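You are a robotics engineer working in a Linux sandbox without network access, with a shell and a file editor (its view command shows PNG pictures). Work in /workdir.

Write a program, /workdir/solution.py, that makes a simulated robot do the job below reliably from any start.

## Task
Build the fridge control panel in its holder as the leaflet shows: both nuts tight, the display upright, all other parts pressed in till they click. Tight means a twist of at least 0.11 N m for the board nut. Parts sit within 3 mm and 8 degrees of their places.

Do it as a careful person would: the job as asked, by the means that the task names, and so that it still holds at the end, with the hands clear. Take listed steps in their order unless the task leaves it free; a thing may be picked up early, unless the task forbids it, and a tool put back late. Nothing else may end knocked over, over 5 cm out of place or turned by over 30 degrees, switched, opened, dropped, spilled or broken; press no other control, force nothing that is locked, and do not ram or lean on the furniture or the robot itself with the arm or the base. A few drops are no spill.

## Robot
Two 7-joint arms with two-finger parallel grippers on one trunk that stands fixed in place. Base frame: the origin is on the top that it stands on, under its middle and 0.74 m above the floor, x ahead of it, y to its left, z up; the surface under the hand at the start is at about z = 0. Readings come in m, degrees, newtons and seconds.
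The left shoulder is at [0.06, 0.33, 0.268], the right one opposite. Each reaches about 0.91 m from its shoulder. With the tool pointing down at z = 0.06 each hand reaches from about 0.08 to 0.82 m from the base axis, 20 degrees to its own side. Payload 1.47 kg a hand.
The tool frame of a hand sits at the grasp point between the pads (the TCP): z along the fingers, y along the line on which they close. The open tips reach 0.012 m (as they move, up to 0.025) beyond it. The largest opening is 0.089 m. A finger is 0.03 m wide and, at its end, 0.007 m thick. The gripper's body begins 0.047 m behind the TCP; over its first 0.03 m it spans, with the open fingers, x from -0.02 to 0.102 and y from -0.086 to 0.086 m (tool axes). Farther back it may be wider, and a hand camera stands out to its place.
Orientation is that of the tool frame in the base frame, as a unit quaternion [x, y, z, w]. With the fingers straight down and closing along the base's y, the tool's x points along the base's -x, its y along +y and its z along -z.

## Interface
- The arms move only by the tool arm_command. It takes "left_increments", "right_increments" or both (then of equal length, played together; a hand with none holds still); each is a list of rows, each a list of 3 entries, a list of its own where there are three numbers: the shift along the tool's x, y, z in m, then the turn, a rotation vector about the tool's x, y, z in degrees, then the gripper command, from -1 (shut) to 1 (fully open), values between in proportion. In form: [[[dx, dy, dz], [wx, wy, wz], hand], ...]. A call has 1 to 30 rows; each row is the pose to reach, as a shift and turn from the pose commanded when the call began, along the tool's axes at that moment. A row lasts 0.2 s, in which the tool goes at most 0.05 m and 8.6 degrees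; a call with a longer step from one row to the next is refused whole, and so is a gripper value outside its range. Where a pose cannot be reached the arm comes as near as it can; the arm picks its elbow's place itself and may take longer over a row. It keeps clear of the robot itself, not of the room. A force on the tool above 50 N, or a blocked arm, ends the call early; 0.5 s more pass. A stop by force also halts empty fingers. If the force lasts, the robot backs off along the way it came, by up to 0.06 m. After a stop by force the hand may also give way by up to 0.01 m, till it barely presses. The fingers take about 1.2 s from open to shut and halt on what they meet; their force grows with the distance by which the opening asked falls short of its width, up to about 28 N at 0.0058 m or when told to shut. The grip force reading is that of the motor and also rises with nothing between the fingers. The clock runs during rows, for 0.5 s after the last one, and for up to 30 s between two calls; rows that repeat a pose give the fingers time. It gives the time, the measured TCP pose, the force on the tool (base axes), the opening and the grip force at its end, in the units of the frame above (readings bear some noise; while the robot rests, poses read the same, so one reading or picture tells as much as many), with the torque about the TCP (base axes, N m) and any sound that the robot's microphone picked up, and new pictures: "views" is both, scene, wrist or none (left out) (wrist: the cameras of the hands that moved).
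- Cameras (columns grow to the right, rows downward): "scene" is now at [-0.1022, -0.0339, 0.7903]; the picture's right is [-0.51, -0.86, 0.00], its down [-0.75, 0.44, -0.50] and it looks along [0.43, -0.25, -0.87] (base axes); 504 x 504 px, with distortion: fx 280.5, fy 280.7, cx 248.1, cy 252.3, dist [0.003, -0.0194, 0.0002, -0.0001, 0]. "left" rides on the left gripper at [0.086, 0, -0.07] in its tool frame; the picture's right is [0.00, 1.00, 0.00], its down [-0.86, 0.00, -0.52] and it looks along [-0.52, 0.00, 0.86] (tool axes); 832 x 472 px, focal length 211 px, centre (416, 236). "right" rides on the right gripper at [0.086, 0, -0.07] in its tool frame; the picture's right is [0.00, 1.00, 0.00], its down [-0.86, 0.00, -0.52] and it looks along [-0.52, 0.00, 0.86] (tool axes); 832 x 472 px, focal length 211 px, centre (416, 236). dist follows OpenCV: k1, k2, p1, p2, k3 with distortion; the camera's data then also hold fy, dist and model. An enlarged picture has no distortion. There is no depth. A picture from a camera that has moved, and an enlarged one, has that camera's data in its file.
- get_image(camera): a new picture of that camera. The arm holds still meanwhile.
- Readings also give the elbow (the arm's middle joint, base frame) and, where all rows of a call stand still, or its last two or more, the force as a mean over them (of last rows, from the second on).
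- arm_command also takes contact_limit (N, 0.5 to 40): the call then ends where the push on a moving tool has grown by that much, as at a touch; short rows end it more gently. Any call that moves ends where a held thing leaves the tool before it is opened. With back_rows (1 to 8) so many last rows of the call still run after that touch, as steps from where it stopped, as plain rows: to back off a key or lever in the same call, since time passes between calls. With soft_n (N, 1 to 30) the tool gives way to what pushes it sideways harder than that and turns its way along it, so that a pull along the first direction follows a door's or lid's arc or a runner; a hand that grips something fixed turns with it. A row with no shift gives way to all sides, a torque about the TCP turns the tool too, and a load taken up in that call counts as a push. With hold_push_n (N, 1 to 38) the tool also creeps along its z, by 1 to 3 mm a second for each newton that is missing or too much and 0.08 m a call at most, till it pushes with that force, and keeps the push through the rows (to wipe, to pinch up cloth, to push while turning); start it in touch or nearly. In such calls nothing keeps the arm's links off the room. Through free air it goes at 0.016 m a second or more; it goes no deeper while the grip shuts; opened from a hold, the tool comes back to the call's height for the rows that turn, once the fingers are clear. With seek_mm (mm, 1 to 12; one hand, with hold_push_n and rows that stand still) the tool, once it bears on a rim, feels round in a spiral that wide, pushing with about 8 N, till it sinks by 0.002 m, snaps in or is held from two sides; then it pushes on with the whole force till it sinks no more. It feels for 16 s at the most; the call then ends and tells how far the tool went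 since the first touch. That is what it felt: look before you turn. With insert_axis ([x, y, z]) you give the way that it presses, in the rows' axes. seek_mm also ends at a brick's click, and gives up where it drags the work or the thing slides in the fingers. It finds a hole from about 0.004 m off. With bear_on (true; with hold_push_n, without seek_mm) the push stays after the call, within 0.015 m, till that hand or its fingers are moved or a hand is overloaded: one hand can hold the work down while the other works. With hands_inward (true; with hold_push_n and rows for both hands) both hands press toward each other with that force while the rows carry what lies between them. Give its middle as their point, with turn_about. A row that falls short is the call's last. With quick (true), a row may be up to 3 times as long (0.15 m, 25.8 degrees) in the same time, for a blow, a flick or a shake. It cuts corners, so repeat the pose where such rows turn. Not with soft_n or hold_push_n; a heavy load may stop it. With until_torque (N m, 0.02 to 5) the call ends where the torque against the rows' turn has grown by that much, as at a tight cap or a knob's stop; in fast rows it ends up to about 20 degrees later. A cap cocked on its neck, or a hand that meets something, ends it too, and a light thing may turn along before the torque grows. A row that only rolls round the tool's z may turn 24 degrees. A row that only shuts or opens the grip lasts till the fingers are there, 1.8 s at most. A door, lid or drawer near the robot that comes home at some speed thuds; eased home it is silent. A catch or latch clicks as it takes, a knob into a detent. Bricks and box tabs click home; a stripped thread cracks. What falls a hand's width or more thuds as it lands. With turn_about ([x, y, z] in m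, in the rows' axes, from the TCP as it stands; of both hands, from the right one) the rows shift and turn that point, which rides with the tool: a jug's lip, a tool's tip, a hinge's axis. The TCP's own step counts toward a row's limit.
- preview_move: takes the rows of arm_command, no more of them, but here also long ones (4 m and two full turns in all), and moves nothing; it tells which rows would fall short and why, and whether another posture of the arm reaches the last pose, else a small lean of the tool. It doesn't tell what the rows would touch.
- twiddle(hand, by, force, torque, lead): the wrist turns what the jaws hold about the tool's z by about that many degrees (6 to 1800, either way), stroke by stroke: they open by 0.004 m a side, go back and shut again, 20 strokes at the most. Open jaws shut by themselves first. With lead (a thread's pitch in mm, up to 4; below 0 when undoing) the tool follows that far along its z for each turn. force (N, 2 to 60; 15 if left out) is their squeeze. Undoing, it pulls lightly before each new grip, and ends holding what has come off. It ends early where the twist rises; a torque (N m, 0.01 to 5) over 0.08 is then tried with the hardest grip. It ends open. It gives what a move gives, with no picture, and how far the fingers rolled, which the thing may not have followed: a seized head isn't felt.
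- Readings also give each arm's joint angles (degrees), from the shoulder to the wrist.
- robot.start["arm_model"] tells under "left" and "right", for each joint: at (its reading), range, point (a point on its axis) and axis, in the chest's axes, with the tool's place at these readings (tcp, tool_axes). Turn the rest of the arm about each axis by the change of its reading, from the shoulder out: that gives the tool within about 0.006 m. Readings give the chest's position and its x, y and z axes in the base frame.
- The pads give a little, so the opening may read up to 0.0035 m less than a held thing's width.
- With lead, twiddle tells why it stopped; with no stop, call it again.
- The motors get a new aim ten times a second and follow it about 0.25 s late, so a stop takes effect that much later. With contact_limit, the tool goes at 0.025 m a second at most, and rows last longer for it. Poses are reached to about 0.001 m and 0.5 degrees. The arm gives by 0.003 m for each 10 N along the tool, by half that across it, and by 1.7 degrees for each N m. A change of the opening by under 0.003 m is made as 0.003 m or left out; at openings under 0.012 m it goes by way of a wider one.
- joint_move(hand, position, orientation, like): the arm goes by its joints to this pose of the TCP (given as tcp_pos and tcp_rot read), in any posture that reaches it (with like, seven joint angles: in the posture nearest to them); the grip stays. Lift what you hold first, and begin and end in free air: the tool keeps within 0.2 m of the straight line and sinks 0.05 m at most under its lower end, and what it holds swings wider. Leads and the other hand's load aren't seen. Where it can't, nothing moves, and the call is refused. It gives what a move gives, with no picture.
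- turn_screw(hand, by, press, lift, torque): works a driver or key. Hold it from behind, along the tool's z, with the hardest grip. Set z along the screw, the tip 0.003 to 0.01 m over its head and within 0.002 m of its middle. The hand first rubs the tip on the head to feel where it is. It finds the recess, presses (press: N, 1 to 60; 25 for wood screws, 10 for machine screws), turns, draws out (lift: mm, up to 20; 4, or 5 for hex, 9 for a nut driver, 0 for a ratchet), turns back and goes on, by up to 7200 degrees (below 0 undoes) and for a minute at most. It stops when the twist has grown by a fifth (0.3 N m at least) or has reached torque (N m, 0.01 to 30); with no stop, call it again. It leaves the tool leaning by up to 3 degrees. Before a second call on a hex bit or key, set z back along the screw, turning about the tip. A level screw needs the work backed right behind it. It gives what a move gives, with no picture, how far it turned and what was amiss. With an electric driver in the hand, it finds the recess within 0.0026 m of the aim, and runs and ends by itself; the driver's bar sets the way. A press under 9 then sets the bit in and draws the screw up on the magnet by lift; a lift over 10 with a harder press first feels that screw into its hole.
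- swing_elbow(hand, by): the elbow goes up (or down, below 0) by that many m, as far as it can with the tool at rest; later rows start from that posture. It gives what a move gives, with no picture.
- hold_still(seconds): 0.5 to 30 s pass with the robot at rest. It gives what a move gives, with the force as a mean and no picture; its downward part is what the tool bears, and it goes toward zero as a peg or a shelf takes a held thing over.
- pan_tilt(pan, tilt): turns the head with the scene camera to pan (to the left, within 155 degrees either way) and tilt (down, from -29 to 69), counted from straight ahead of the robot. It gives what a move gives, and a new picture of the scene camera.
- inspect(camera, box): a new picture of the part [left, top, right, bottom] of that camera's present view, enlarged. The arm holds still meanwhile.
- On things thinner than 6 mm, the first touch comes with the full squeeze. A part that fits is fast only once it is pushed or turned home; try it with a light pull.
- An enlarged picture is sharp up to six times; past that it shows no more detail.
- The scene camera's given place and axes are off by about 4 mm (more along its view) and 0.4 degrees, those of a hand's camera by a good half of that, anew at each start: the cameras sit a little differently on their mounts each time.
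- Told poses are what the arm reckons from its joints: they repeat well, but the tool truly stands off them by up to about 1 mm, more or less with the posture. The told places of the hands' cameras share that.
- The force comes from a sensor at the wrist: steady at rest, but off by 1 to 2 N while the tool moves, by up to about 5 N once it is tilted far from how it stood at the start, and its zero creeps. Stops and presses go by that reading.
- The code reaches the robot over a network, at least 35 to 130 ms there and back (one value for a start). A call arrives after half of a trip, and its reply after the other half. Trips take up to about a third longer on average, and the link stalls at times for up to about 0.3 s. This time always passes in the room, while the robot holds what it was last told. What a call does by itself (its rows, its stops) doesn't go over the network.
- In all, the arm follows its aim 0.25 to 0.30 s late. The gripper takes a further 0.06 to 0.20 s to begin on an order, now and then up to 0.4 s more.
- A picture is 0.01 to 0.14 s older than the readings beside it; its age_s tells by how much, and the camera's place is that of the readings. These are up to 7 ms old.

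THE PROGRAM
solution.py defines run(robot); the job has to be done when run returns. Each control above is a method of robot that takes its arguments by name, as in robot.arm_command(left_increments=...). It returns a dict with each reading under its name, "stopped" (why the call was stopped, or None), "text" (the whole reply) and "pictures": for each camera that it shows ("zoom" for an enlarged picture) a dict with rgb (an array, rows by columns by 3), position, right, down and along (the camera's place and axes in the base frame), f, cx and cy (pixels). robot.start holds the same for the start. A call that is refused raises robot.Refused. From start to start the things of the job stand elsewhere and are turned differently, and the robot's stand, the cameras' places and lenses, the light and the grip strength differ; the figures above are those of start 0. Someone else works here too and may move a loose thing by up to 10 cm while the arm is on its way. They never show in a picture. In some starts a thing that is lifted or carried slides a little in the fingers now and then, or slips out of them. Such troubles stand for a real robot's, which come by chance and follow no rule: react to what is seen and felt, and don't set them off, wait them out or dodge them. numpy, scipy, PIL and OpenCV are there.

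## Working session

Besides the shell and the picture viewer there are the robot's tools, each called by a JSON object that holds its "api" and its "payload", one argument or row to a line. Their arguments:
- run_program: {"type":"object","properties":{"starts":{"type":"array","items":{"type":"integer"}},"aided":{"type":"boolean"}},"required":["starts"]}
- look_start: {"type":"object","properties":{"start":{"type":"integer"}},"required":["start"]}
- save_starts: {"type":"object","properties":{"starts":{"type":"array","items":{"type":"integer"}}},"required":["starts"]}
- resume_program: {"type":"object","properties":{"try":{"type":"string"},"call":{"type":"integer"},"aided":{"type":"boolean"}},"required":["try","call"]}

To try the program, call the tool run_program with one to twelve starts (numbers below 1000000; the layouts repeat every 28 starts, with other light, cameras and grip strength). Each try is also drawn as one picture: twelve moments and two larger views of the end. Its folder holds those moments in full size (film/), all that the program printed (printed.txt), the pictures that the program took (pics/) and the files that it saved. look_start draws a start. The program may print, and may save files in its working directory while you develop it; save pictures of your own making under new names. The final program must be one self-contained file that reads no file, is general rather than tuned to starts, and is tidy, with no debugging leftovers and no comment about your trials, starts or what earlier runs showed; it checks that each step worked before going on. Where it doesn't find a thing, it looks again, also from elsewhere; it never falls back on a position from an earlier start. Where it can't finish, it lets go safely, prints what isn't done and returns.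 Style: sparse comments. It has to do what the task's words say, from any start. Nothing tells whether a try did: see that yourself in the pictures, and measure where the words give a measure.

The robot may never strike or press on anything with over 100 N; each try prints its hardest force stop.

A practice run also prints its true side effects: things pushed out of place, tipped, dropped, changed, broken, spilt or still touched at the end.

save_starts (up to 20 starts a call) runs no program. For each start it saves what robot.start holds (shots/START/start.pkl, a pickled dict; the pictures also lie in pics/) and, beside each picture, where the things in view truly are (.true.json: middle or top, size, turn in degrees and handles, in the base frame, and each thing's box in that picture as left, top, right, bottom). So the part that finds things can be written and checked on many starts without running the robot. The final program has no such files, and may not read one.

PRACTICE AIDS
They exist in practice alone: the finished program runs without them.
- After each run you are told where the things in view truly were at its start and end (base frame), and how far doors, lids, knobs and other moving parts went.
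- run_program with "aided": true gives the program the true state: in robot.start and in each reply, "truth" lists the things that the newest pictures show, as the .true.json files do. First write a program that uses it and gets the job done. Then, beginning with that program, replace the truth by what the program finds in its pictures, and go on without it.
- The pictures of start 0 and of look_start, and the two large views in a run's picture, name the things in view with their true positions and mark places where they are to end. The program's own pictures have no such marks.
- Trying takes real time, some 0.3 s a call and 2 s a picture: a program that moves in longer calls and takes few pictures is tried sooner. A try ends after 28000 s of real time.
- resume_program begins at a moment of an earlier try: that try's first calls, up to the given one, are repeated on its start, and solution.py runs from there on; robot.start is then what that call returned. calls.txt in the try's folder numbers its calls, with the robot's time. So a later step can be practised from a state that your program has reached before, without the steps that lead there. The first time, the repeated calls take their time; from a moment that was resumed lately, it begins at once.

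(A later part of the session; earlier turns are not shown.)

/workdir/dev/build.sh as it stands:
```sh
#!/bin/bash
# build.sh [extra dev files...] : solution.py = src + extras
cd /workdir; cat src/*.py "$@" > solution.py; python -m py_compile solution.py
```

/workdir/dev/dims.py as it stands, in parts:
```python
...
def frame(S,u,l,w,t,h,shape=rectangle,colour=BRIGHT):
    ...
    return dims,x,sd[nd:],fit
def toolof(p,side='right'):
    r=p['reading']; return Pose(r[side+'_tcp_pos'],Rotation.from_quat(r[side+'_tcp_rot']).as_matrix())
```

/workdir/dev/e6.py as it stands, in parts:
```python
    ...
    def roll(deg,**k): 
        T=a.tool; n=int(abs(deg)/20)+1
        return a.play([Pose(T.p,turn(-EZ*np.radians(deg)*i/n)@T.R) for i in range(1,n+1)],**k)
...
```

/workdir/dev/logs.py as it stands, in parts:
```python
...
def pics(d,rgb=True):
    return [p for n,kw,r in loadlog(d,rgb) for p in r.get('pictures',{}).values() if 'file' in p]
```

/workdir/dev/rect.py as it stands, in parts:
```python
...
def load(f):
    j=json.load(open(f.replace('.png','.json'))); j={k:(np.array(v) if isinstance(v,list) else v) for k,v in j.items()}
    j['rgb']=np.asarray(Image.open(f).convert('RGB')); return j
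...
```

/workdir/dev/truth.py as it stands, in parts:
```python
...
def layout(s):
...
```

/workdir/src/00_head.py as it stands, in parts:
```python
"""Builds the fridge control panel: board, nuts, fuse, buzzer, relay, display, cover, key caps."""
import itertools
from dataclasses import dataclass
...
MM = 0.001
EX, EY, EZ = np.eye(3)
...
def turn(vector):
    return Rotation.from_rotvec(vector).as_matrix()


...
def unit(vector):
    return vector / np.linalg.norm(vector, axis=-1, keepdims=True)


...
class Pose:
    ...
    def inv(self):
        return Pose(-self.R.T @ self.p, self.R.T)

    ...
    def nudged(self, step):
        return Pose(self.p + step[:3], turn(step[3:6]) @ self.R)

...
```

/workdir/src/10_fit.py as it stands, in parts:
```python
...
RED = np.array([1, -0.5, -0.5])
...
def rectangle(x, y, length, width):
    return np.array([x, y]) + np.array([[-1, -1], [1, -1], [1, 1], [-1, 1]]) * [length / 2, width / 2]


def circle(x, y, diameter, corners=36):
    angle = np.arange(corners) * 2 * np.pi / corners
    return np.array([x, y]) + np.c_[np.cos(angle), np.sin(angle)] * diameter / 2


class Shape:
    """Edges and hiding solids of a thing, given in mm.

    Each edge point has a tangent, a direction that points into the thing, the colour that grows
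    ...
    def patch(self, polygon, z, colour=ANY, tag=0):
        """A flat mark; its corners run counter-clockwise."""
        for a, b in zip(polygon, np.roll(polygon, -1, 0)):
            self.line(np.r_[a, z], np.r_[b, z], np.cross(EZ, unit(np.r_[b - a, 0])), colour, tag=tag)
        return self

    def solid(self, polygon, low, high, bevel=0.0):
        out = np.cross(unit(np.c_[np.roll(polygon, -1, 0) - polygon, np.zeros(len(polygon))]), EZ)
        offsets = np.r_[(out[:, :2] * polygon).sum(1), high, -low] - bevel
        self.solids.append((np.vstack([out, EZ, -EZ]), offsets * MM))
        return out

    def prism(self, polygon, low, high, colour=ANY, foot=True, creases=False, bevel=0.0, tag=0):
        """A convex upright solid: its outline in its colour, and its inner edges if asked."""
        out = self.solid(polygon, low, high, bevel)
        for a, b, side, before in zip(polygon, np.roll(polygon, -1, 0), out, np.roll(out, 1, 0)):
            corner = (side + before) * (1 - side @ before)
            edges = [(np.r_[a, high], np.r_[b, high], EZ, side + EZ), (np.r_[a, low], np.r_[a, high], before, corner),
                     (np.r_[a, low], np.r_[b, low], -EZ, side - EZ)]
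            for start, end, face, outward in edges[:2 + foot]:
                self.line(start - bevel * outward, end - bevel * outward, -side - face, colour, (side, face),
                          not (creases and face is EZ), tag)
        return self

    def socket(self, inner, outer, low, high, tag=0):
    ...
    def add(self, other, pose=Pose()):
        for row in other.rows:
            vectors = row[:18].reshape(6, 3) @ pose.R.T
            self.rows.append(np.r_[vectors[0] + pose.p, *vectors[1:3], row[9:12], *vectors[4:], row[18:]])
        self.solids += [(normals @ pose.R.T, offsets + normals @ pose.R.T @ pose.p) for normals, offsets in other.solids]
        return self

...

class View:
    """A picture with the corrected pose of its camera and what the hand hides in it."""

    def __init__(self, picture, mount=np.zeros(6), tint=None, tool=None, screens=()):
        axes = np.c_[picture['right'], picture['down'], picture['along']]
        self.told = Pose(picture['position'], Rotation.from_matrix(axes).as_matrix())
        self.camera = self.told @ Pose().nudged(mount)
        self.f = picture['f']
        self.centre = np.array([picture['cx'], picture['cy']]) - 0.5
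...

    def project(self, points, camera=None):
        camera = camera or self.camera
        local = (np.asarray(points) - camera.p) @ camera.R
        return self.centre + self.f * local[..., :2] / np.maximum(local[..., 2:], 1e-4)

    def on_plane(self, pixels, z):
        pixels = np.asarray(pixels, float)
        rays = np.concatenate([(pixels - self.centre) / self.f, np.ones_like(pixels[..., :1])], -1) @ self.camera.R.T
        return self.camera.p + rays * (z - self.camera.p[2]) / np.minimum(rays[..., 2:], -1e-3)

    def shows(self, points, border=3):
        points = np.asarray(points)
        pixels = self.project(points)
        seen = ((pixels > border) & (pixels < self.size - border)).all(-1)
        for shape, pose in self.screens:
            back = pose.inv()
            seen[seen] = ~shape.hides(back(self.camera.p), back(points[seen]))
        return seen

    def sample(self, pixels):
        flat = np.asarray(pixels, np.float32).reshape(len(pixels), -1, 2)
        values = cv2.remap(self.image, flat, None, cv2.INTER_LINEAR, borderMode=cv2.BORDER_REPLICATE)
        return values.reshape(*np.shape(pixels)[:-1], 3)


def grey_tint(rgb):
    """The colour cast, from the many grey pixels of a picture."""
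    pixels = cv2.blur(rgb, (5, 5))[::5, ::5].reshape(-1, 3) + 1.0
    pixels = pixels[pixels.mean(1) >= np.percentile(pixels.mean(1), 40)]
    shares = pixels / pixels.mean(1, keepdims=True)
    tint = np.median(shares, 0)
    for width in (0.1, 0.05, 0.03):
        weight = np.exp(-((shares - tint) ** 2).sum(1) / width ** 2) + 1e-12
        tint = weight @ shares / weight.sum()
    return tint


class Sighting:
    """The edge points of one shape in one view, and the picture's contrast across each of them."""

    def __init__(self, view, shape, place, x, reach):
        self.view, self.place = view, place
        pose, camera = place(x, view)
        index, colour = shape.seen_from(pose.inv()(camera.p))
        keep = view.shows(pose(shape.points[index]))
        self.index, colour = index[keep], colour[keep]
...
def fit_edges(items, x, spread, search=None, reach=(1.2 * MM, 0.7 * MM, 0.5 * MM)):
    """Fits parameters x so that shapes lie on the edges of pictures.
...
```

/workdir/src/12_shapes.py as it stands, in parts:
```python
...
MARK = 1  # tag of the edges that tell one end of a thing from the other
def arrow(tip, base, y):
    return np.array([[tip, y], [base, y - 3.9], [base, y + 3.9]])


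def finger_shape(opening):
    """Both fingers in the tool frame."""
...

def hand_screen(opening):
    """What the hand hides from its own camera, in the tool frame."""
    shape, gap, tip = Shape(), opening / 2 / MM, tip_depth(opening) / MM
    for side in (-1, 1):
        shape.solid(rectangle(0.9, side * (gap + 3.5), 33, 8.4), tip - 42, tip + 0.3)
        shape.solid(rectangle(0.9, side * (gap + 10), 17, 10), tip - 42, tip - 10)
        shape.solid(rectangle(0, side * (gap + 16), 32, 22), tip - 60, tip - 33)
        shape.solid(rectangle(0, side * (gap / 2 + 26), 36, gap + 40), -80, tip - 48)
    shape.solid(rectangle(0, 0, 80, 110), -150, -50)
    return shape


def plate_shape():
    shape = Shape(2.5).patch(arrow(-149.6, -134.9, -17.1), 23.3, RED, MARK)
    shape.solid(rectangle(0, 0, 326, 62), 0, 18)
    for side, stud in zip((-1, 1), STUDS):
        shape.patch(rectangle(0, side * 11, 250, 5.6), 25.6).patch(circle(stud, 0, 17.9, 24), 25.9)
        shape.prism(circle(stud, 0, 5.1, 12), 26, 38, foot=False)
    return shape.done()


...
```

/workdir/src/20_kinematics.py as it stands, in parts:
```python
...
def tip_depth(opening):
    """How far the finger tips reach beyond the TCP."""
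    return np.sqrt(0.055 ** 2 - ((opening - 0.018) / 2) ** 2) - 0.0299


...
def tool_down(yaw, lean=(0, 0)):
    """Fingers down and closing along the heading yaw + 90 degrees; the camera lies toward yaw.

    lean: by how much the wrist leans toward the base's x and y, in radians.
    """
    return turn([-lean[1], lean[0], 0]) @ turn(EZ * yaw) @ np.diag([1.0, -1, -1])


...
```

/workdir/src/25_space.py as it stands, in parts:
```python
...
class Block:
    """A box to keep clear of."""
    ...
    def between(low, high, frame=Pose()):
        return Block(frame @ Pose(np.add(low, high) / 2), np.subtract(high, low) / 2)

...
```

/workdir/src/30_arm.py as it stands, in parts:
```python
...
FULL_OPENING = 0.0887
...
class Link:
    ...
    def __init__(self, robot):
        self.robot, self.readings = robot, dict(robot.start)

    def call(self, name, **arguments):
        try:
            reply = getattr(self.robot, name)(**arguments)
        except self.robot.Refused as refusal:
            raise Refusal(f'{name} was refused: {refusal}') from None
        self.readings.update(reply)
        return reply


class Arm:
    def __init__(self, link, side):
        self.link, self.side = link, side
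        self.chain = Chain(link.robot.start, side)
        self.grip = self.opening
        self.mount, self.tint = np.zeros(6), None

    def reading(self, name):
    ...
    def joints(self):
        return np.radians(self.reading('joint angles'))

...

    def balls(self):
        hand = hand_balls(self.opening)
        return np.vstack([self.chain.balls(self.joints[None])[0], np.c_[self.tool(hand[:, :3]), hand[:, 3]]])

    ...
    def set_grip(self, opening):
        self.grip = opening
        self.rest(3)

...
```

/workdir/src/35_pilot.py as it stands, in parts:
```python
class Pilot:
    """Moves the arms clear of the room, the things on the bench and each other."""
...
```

View /tmp/s.png

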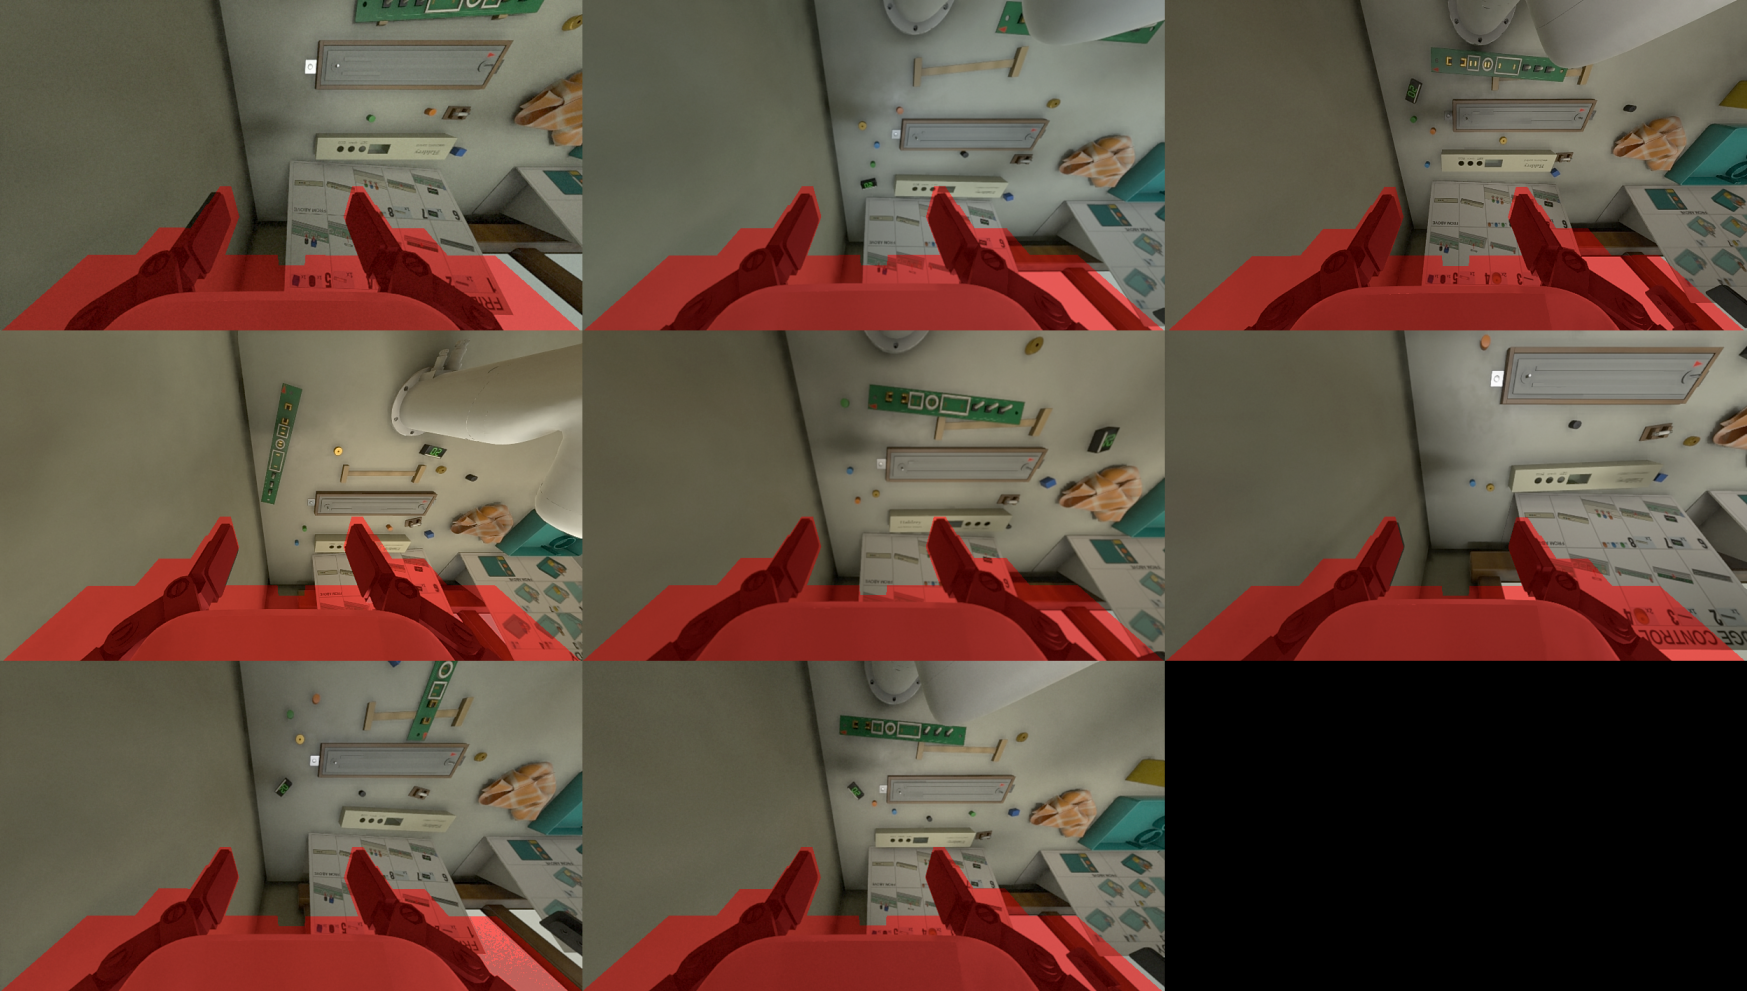

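```bash
cd /workdir && python - <<'E'
p='src/12_shapes.py'; s=open(p).read()
a=s.index('def hand_screen'); b=s.index('def plate_shape')
s=s[:a]+'''def hand_screen(opening):
    """What the hand hides from its own camera, in the tool frame."""
    gap, tip = opening / 2 / MM, tip_depth(opening) / MM
    links = Shape().solid(np.array([[8, -75], [52, -75], [gap + 20, tip - 32], [gap, tip - 32]]), -13, 13)
    half = Shape().solid(rectangle(0, gap + 3.5, 34, 8.4), tip - 42, tip + 0.3)
    half.solid(rectangle(0, gap + 10, 18, 10), tip - 42, tip - 10).add(links, Pose(R=np.c_[EY, EZ, EX]))
    return Shape().solid(rectangle(0, 0, 80, 110), -150, -50).add(half).add(half, Pose(R=turn(EZ * np.pi)))


'''+s[b:]
s=s.replace('''    shape = Shape(2.5).patch(arrow(-149.6, -134.9, -17.1), 23.3, RED, MARK)
    shape.solid(rectangle(0, 0, 326, 62), 0, 18)
''','''    shape = Shape(2.5).patch(arrow(-149.6, -134.9, -17.1), 23.3, RED, MARK).solid(rectangle(0, 0, 326, 62), 0, 18)
''')
open(p,'w').write(s)

p='src/10_fit.py'; s=open(p).read()
s=s.replace('''def circle(x, y, diameter, corners=36):
    angle = np.arange(corners) * 2 * np.pi / corners
    return np.array([x, y]) + np.c_[np.cos(angle), np.sin(angle)] * diameter / 2
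''','''def circle(x, y, diameter, corners=36):
    angle = np.arange(corners) * 2 * np.pi / corners
    return np.array([x, y]) + np.c_[np.cos(angle), np.sin(angle)] * diameter / 2


def side_normals(polygon):
    return np.cross(unit(np.c_[np.roll(polygon, -1, 0) - polygon, np.zeros(len(polygon))]), EZ)
''')
s=s.replace('''        out = np.cross(unit(np.c_[np.roll(polygon, -1, 0) - polygon, np.zeros(len(polygon))]), EZ)
        offsets''','''        out = side_normals(polygon)
        offsets''').replace('''offsets * MM))
        return out
''','''offsets * MM))
        return self
''').replace('''        out = self.solid(polygon, low, high, bevel)
''','''        out = side_normals(polygon)
''').replace('''                          not (creases and face is EZ), tag)
        return self
''','''                          not (creases and face is EZ), tag)
        return self.solid(polygon, low, high, bevel)
''')
a=s.index('class View:'); b=s.index('    def project(')
s=s[:a]+'''class Balls:
    """Balls that hide what lies behind them."""

    def __init__(self, balls):
        self.balls = balls

    def hides(self, eye, points):
        length = np.linalg.norm(points - eye, axis=1)
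        rays, hidden = (points - eye) / length[:, None], np.zeros(len(points), bool)
        for centre, radius in zip(self.balls[:, :3] - eye, self.balls[:, 3]):
            along = rays @ centre
            hidden |= (centre @ centre - along ** 2 < radius ** 2) & (along > 0) & (along < length)
        return hidden


def camera_pose(picture):
    axes = np.c_[picture['right'], picture['down'], picture['along']]
    return Pose(picture['position'], Rotation.from_matrix(axes).as_matrix())


class View:
    """A picture with the corrected pose of its camera, and the shapes that hide parts of it."""

    def __init__(self, picture, mount=np.zeros(6), tint=np.ones(3), tool=None, screens=()):
        self.told = camera_pose(picture)
        self.camera = self.told @ Pose().nudged(mount)
        self.f = picture['f']
        self.centre = np.array([picture['cx'], picture['cy']]) - 0.5
        self.tool, self.screens = tool, list(screens)
        self.rgb = picture['rgb']
        self.size = np.array(self.rgb.shape[1::-1])
        self.image = cv2.GaussianBlur((self.rgb / tint).astype(np.float32), (0, 0), 0.8)

    def behind(self, screens):
        view = copy.copy(self)
        view.screens = self.screens + list(screens)
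        return view

'''+s[b:]
a=s.index('def grey_tint'); b=s.index('class Sighting')
s=s[:a]+'''def grey_tint(pixels):
    """The colour cast, from pixels of which most are grey."""
    shares = (pixels + 1) / (pixels + 1).mean(1, keepdims=True)
    tint = np.median(shares, 0)
    for width in (0.1, 0.05, 0.03):
        weight = np.exp(-((shares - tint) ** 2).sum(1) / width ** 2) + 1e-12
        tint = weight @ shares / weight.sum()
    return tint


'''+s[b:]
a=s.index('    def on_plane('); b=s.index('    def shows(')
s=s[:a]+s[b:]
open(p,'w').write(s)
p='src/00_head.py'; s=open(p).read(); s=s.replace('import itertools','import copy\nimport itertools'); open(p,'w').write(s)

p='src/30_arm.py'; s=open(p).read()
s=s.replace('''        self.robot, self.readings = robot, dict(robot.start)
''','''        self.robot, self.readings, self.sounds = robot, dict(robot.start), []
''').replace('''        self.readings.update(reply)
''','''        self.readings.update(reply)
        if reply.get('heard'):
            self.sounds.append(str(reply['heard']))
''').replace('''        self.mount, self.tint = np.zeros(6), None
''','''        self.first = link.robot.start['pictures'][side]
        self.eye = self.tool.inv() @ camera_pose(self.first)
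        self.mount, self.tint = np.zeros(6), np.ones(3)
''').replace('''    def balls(self):
        hand''','''    def view(self, picture):
        tool = camera_pose(picture) @ self.eye.inv()
        screens = [(hand_screen(self.opening), tool), (Balls(self.chain.balls(self.joints[None])[0]), Pose())]
        return View(picture, self.mount, self.tint, tool, screens)

    def enlarge(self, low, high):
        """A new picture that holds a box of the whole view."""
        size = np.array(self.first['rgb'].shape[1::-1])
        low, high = np.clip([low, high], 0, size)
        half = size / 2 * max(((high - low) / size).max(), 1 / 6)
        middle = np.clip((low + high) / 2, half, size - half)
        box = np.rint(np.r_[middle - half, middle + half]).astype(int).tolist()
        return self.view(self.link.call('inspect', camera=self.side, box=box)['pictures']['zoom'])

    def look(self, points):
        pixels = View(self.first).project(points, self.tool @ self.eye)
        return self.enlarge(pixels.min(0), pixels.max(0))

    def calibrate(self):
        """Finds how the camera sits on its mount from the sight of the fingers; tells whether it did."""
        items = []
        for opening in (FULL_OPENING, 0.05, 0.02):
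            self.set_grip(opening)
            view = self.look(self.tool([(x, y, z) for x, z in ((-0.016, 0.03), (0.016, -0.015)) for y in (-0.06, 0.06)]))
            view.screens = []
            items.append((view, finger_shape(self.opening), lambda x, view: (view.tool, view.told @ Pose().nudged(x))))
        search = [(5 * MM, MM), (5 * MM, MM), (12 * MM, 2 * MM)] + [(0, 1)] * 3
        fit = fit_edges(items, np.zeros(6), np.array([3, 3, 6, 5, 5, 5]) * MM, search, np.array([12, 8, 5, 4, 3]) * MM / 10)
        if fit.score > 0.4:
            self.mount = fit.x
        return fit.score > 0.4

    def balls(self):
        hand''')
open(p,'w').write(s)
E
cat > src/15_find.py <<'E'


# ---------------------------------------------------------------- finding things on the bench

def ground(xs, ys, z):
    return np.stack([*np.meshgrid(xs, ys, indexing='ij'), np.full((len(xs), len(ys)), z)], -1)


def bench_tint(view, wall):
    points = ground(np.arange(0.1, 0.5, 0.005), np.arange(wall + 0.03, wall + 0.65, 0.005), 0)
    return grey_tint(view.sample(view.project(points))[view.shows(points)])


def find_wall(view):
    """The y of the foot of the wall on the right: a long straight step from light to dark."""
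    ys = np.arange(-0.3, -0.95, -0.002)
    points = ground(np.arange(0, 0.56, 0.01), ys, 0)
    light, seen = np.log(view.sample(view.project(points)).mean(2) + 8), view.shows(points)
    seen = seen[:, :-5] & seen[:, 5:]
    votes = (np.clip((light[:, :-5] - light[:, 5:]) / 0.2, 0, 1) * seen).sum(0)
    long = np.flatnonzero(votes > np.maximum(0.8 * seen.sum(0), 24))
    return ys[long[0]] - 0.012 if len(long) else None
E
cat > dev/e11.py <<'E'

def run(robot):
    import pickle
    P=Pilot(robot); a=P.right
    wall=find_wall(a.view(a.first)); print('wall',wall)
    for arm in (P.left,a):
        arm.tint=bench_tint(arm.view(arm.first),wall); ok=arm.calibrate(); print(arm.side,ok,np.round(arm.mount*1e3,1),np.round(arm.tint,2))
    P.room=[Block.between((-1,-2,-1),(2,2,0)),Block.between((-2,-3,-1),(2,wall,2)),Block.between((-.15,-.035,0),(0.0,.035,.9)),Block.between((.56,-2,0),(2,2,2))]
    P.things={'all':[Block.between((0.1,-2,0),(.6,2,.16))]}
    P.go(P.left,[Pose((.33,.33,.42),tool_down(np.pi))])
    a.set_grip(FULL_OPENING); out=[]
    for x,y,lean in ((.28,.2,.35),(.28,.5,.35),(.41,.5,0),(.41,.2,0)):
        P.go(a,[Pose((x,wall+y,.28),tool_down(np.pi,(lean,0)))])
        v=a.enlarge((156,0),(676,295))
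    pickle.dump(dict(wall=wall,mount=a.mount,tint=a.tint,lm=P.left.mount,lt=P.left.tint),open('cal.pkl','wb'))
E
sed -i 's/^def toolof/def toolof/' dev/dims.py; dev/build.sh dev/e11.py dev/logwrap.py && python - <<'E'
import sys; sys.path.insert(0,'/workdir/dev')
from common import *
from truth import layout
ims=[]
class R: pass
for s in range(28):
    r=R(); r.start=pickle.load(open(f'shots/{s}/start.pkl','rb')); hy=[t for t in layout(s) if t['name']=='panel back plate'][0]['centre'][1]
    P=Pilot(r); a=P.right; v=a.view(a.first); w=find_wall(v); print(s,round(w-hy,3),bench_tint(v,w),bench_tint(P.left.view(P.left.first),w),a.eye.p,P.left.eye.p) if s%4==0 else print(s,round(w-hy,3),end='; ')
E
```

```text
0 -0.349 [1.0478 1.0736 0.8785] [1.0687 1.0643 0.867 ] [ 0.0858 -0.0003 -0.0713] [ 0.0864 -0.001  -0.0703]
1 -0.347; 2 -0.349; 3 -0.345; 4 -0.345 [1.0999 1.0452 0.8548] [1.0477 1.0538 0.8985] [ 0.0857  0.0001 -0.0713] [ 0.0863  0.001  -0.0702]
5 -0.341; 6 -0.341; 7 -0.347; 8 -0.337 [1.0893 1.0541 0.8565] [1.0791 1.0478 0.8731] [ 0.0856  0.0003 -0.0717] [ 0.0865  0.     -0.0704]
9 -0.343; 10 -0.343; 11 -0.343; 12 -0.347 [1.062 1.072 0.866] [1.1163 1.0395 0.8442] [ 0.0858  0.0003 -0.0714] [ 0.0864 -0.0003 -0.0703]
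13 -0.343; 14 -0.345; 15 -0.345; 16 -0.341 [1.0588 1.0359 0.9053] [1.0623 1.0328 0.9049] [ 0.0859 -0.0002 -0.0713] [ 0.0866 -0.0009 -0.0703]
17 -0.345; 18 -0.341; 19 -0.347; 20 -0.341 [1.0545 1.0431 0.9024] [1.0191 1.0555 0.9253] [ 0.0857  0.0001 -0.0713] [ 0.0847  0.0004 -0.0702]
21 -0.343; 22 -0.341; 23 -0.345; 24 -0.343 [1.0635 1.0604 0.8761] [1.0567 1.059  0.8843] [ 0.0854 -0.     -0.0711] [ 0.0852  0.0007 -0.0703]
25 -0.343; 26 -0.345; 27 -0.341; 
```

```bash
cd /workdir && python - <<'E'
import sys; sys.path.insert(0,'/workdir/dev')
from dims import *
for s in (6,3):
    ps=pics(f'runs/017_start{s}',False)
    E=np.array([(toolof(p).inv()@camera_pose(p)).p for p in ps if p['hand']=='right'])*1e3
    print(E[0],E[1],E[1:].mean(0),E[1:].std(0))
for d in sorted(glob.glob('runs/00[569]*')):
    if os.path.exists(d+'/log.pkl'):
        ps=pics(d,False); E=np.array([(toolof(p,'left').inv()@camera_pose(p)).p for p in ps if p['hand']=='left'])*1e3; print(d,E[:6].round(1).tolist())
E
```

```text
[ 85.7564   0.0281 -71.8717] [ 85.7564   0.1283 -71.7719] [ 85.6167   0.0324 -71.6189] [0.2096 0.2824 0.1905]
[ 85.4      0.0708 -71.7   ] [ 85.3      0.0706 -71.7   ] [ 85.5699   0.074  -71.4807] [0.3287 0.2154 0.1449]
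runs/006_start0 [[86.4, -1.0, -70.3], [85.2, -0.4, -69.8], [85.2, -0.5, -69.8]]
runs/009_start9 [[85.4, -0.9, -70.4]]
```

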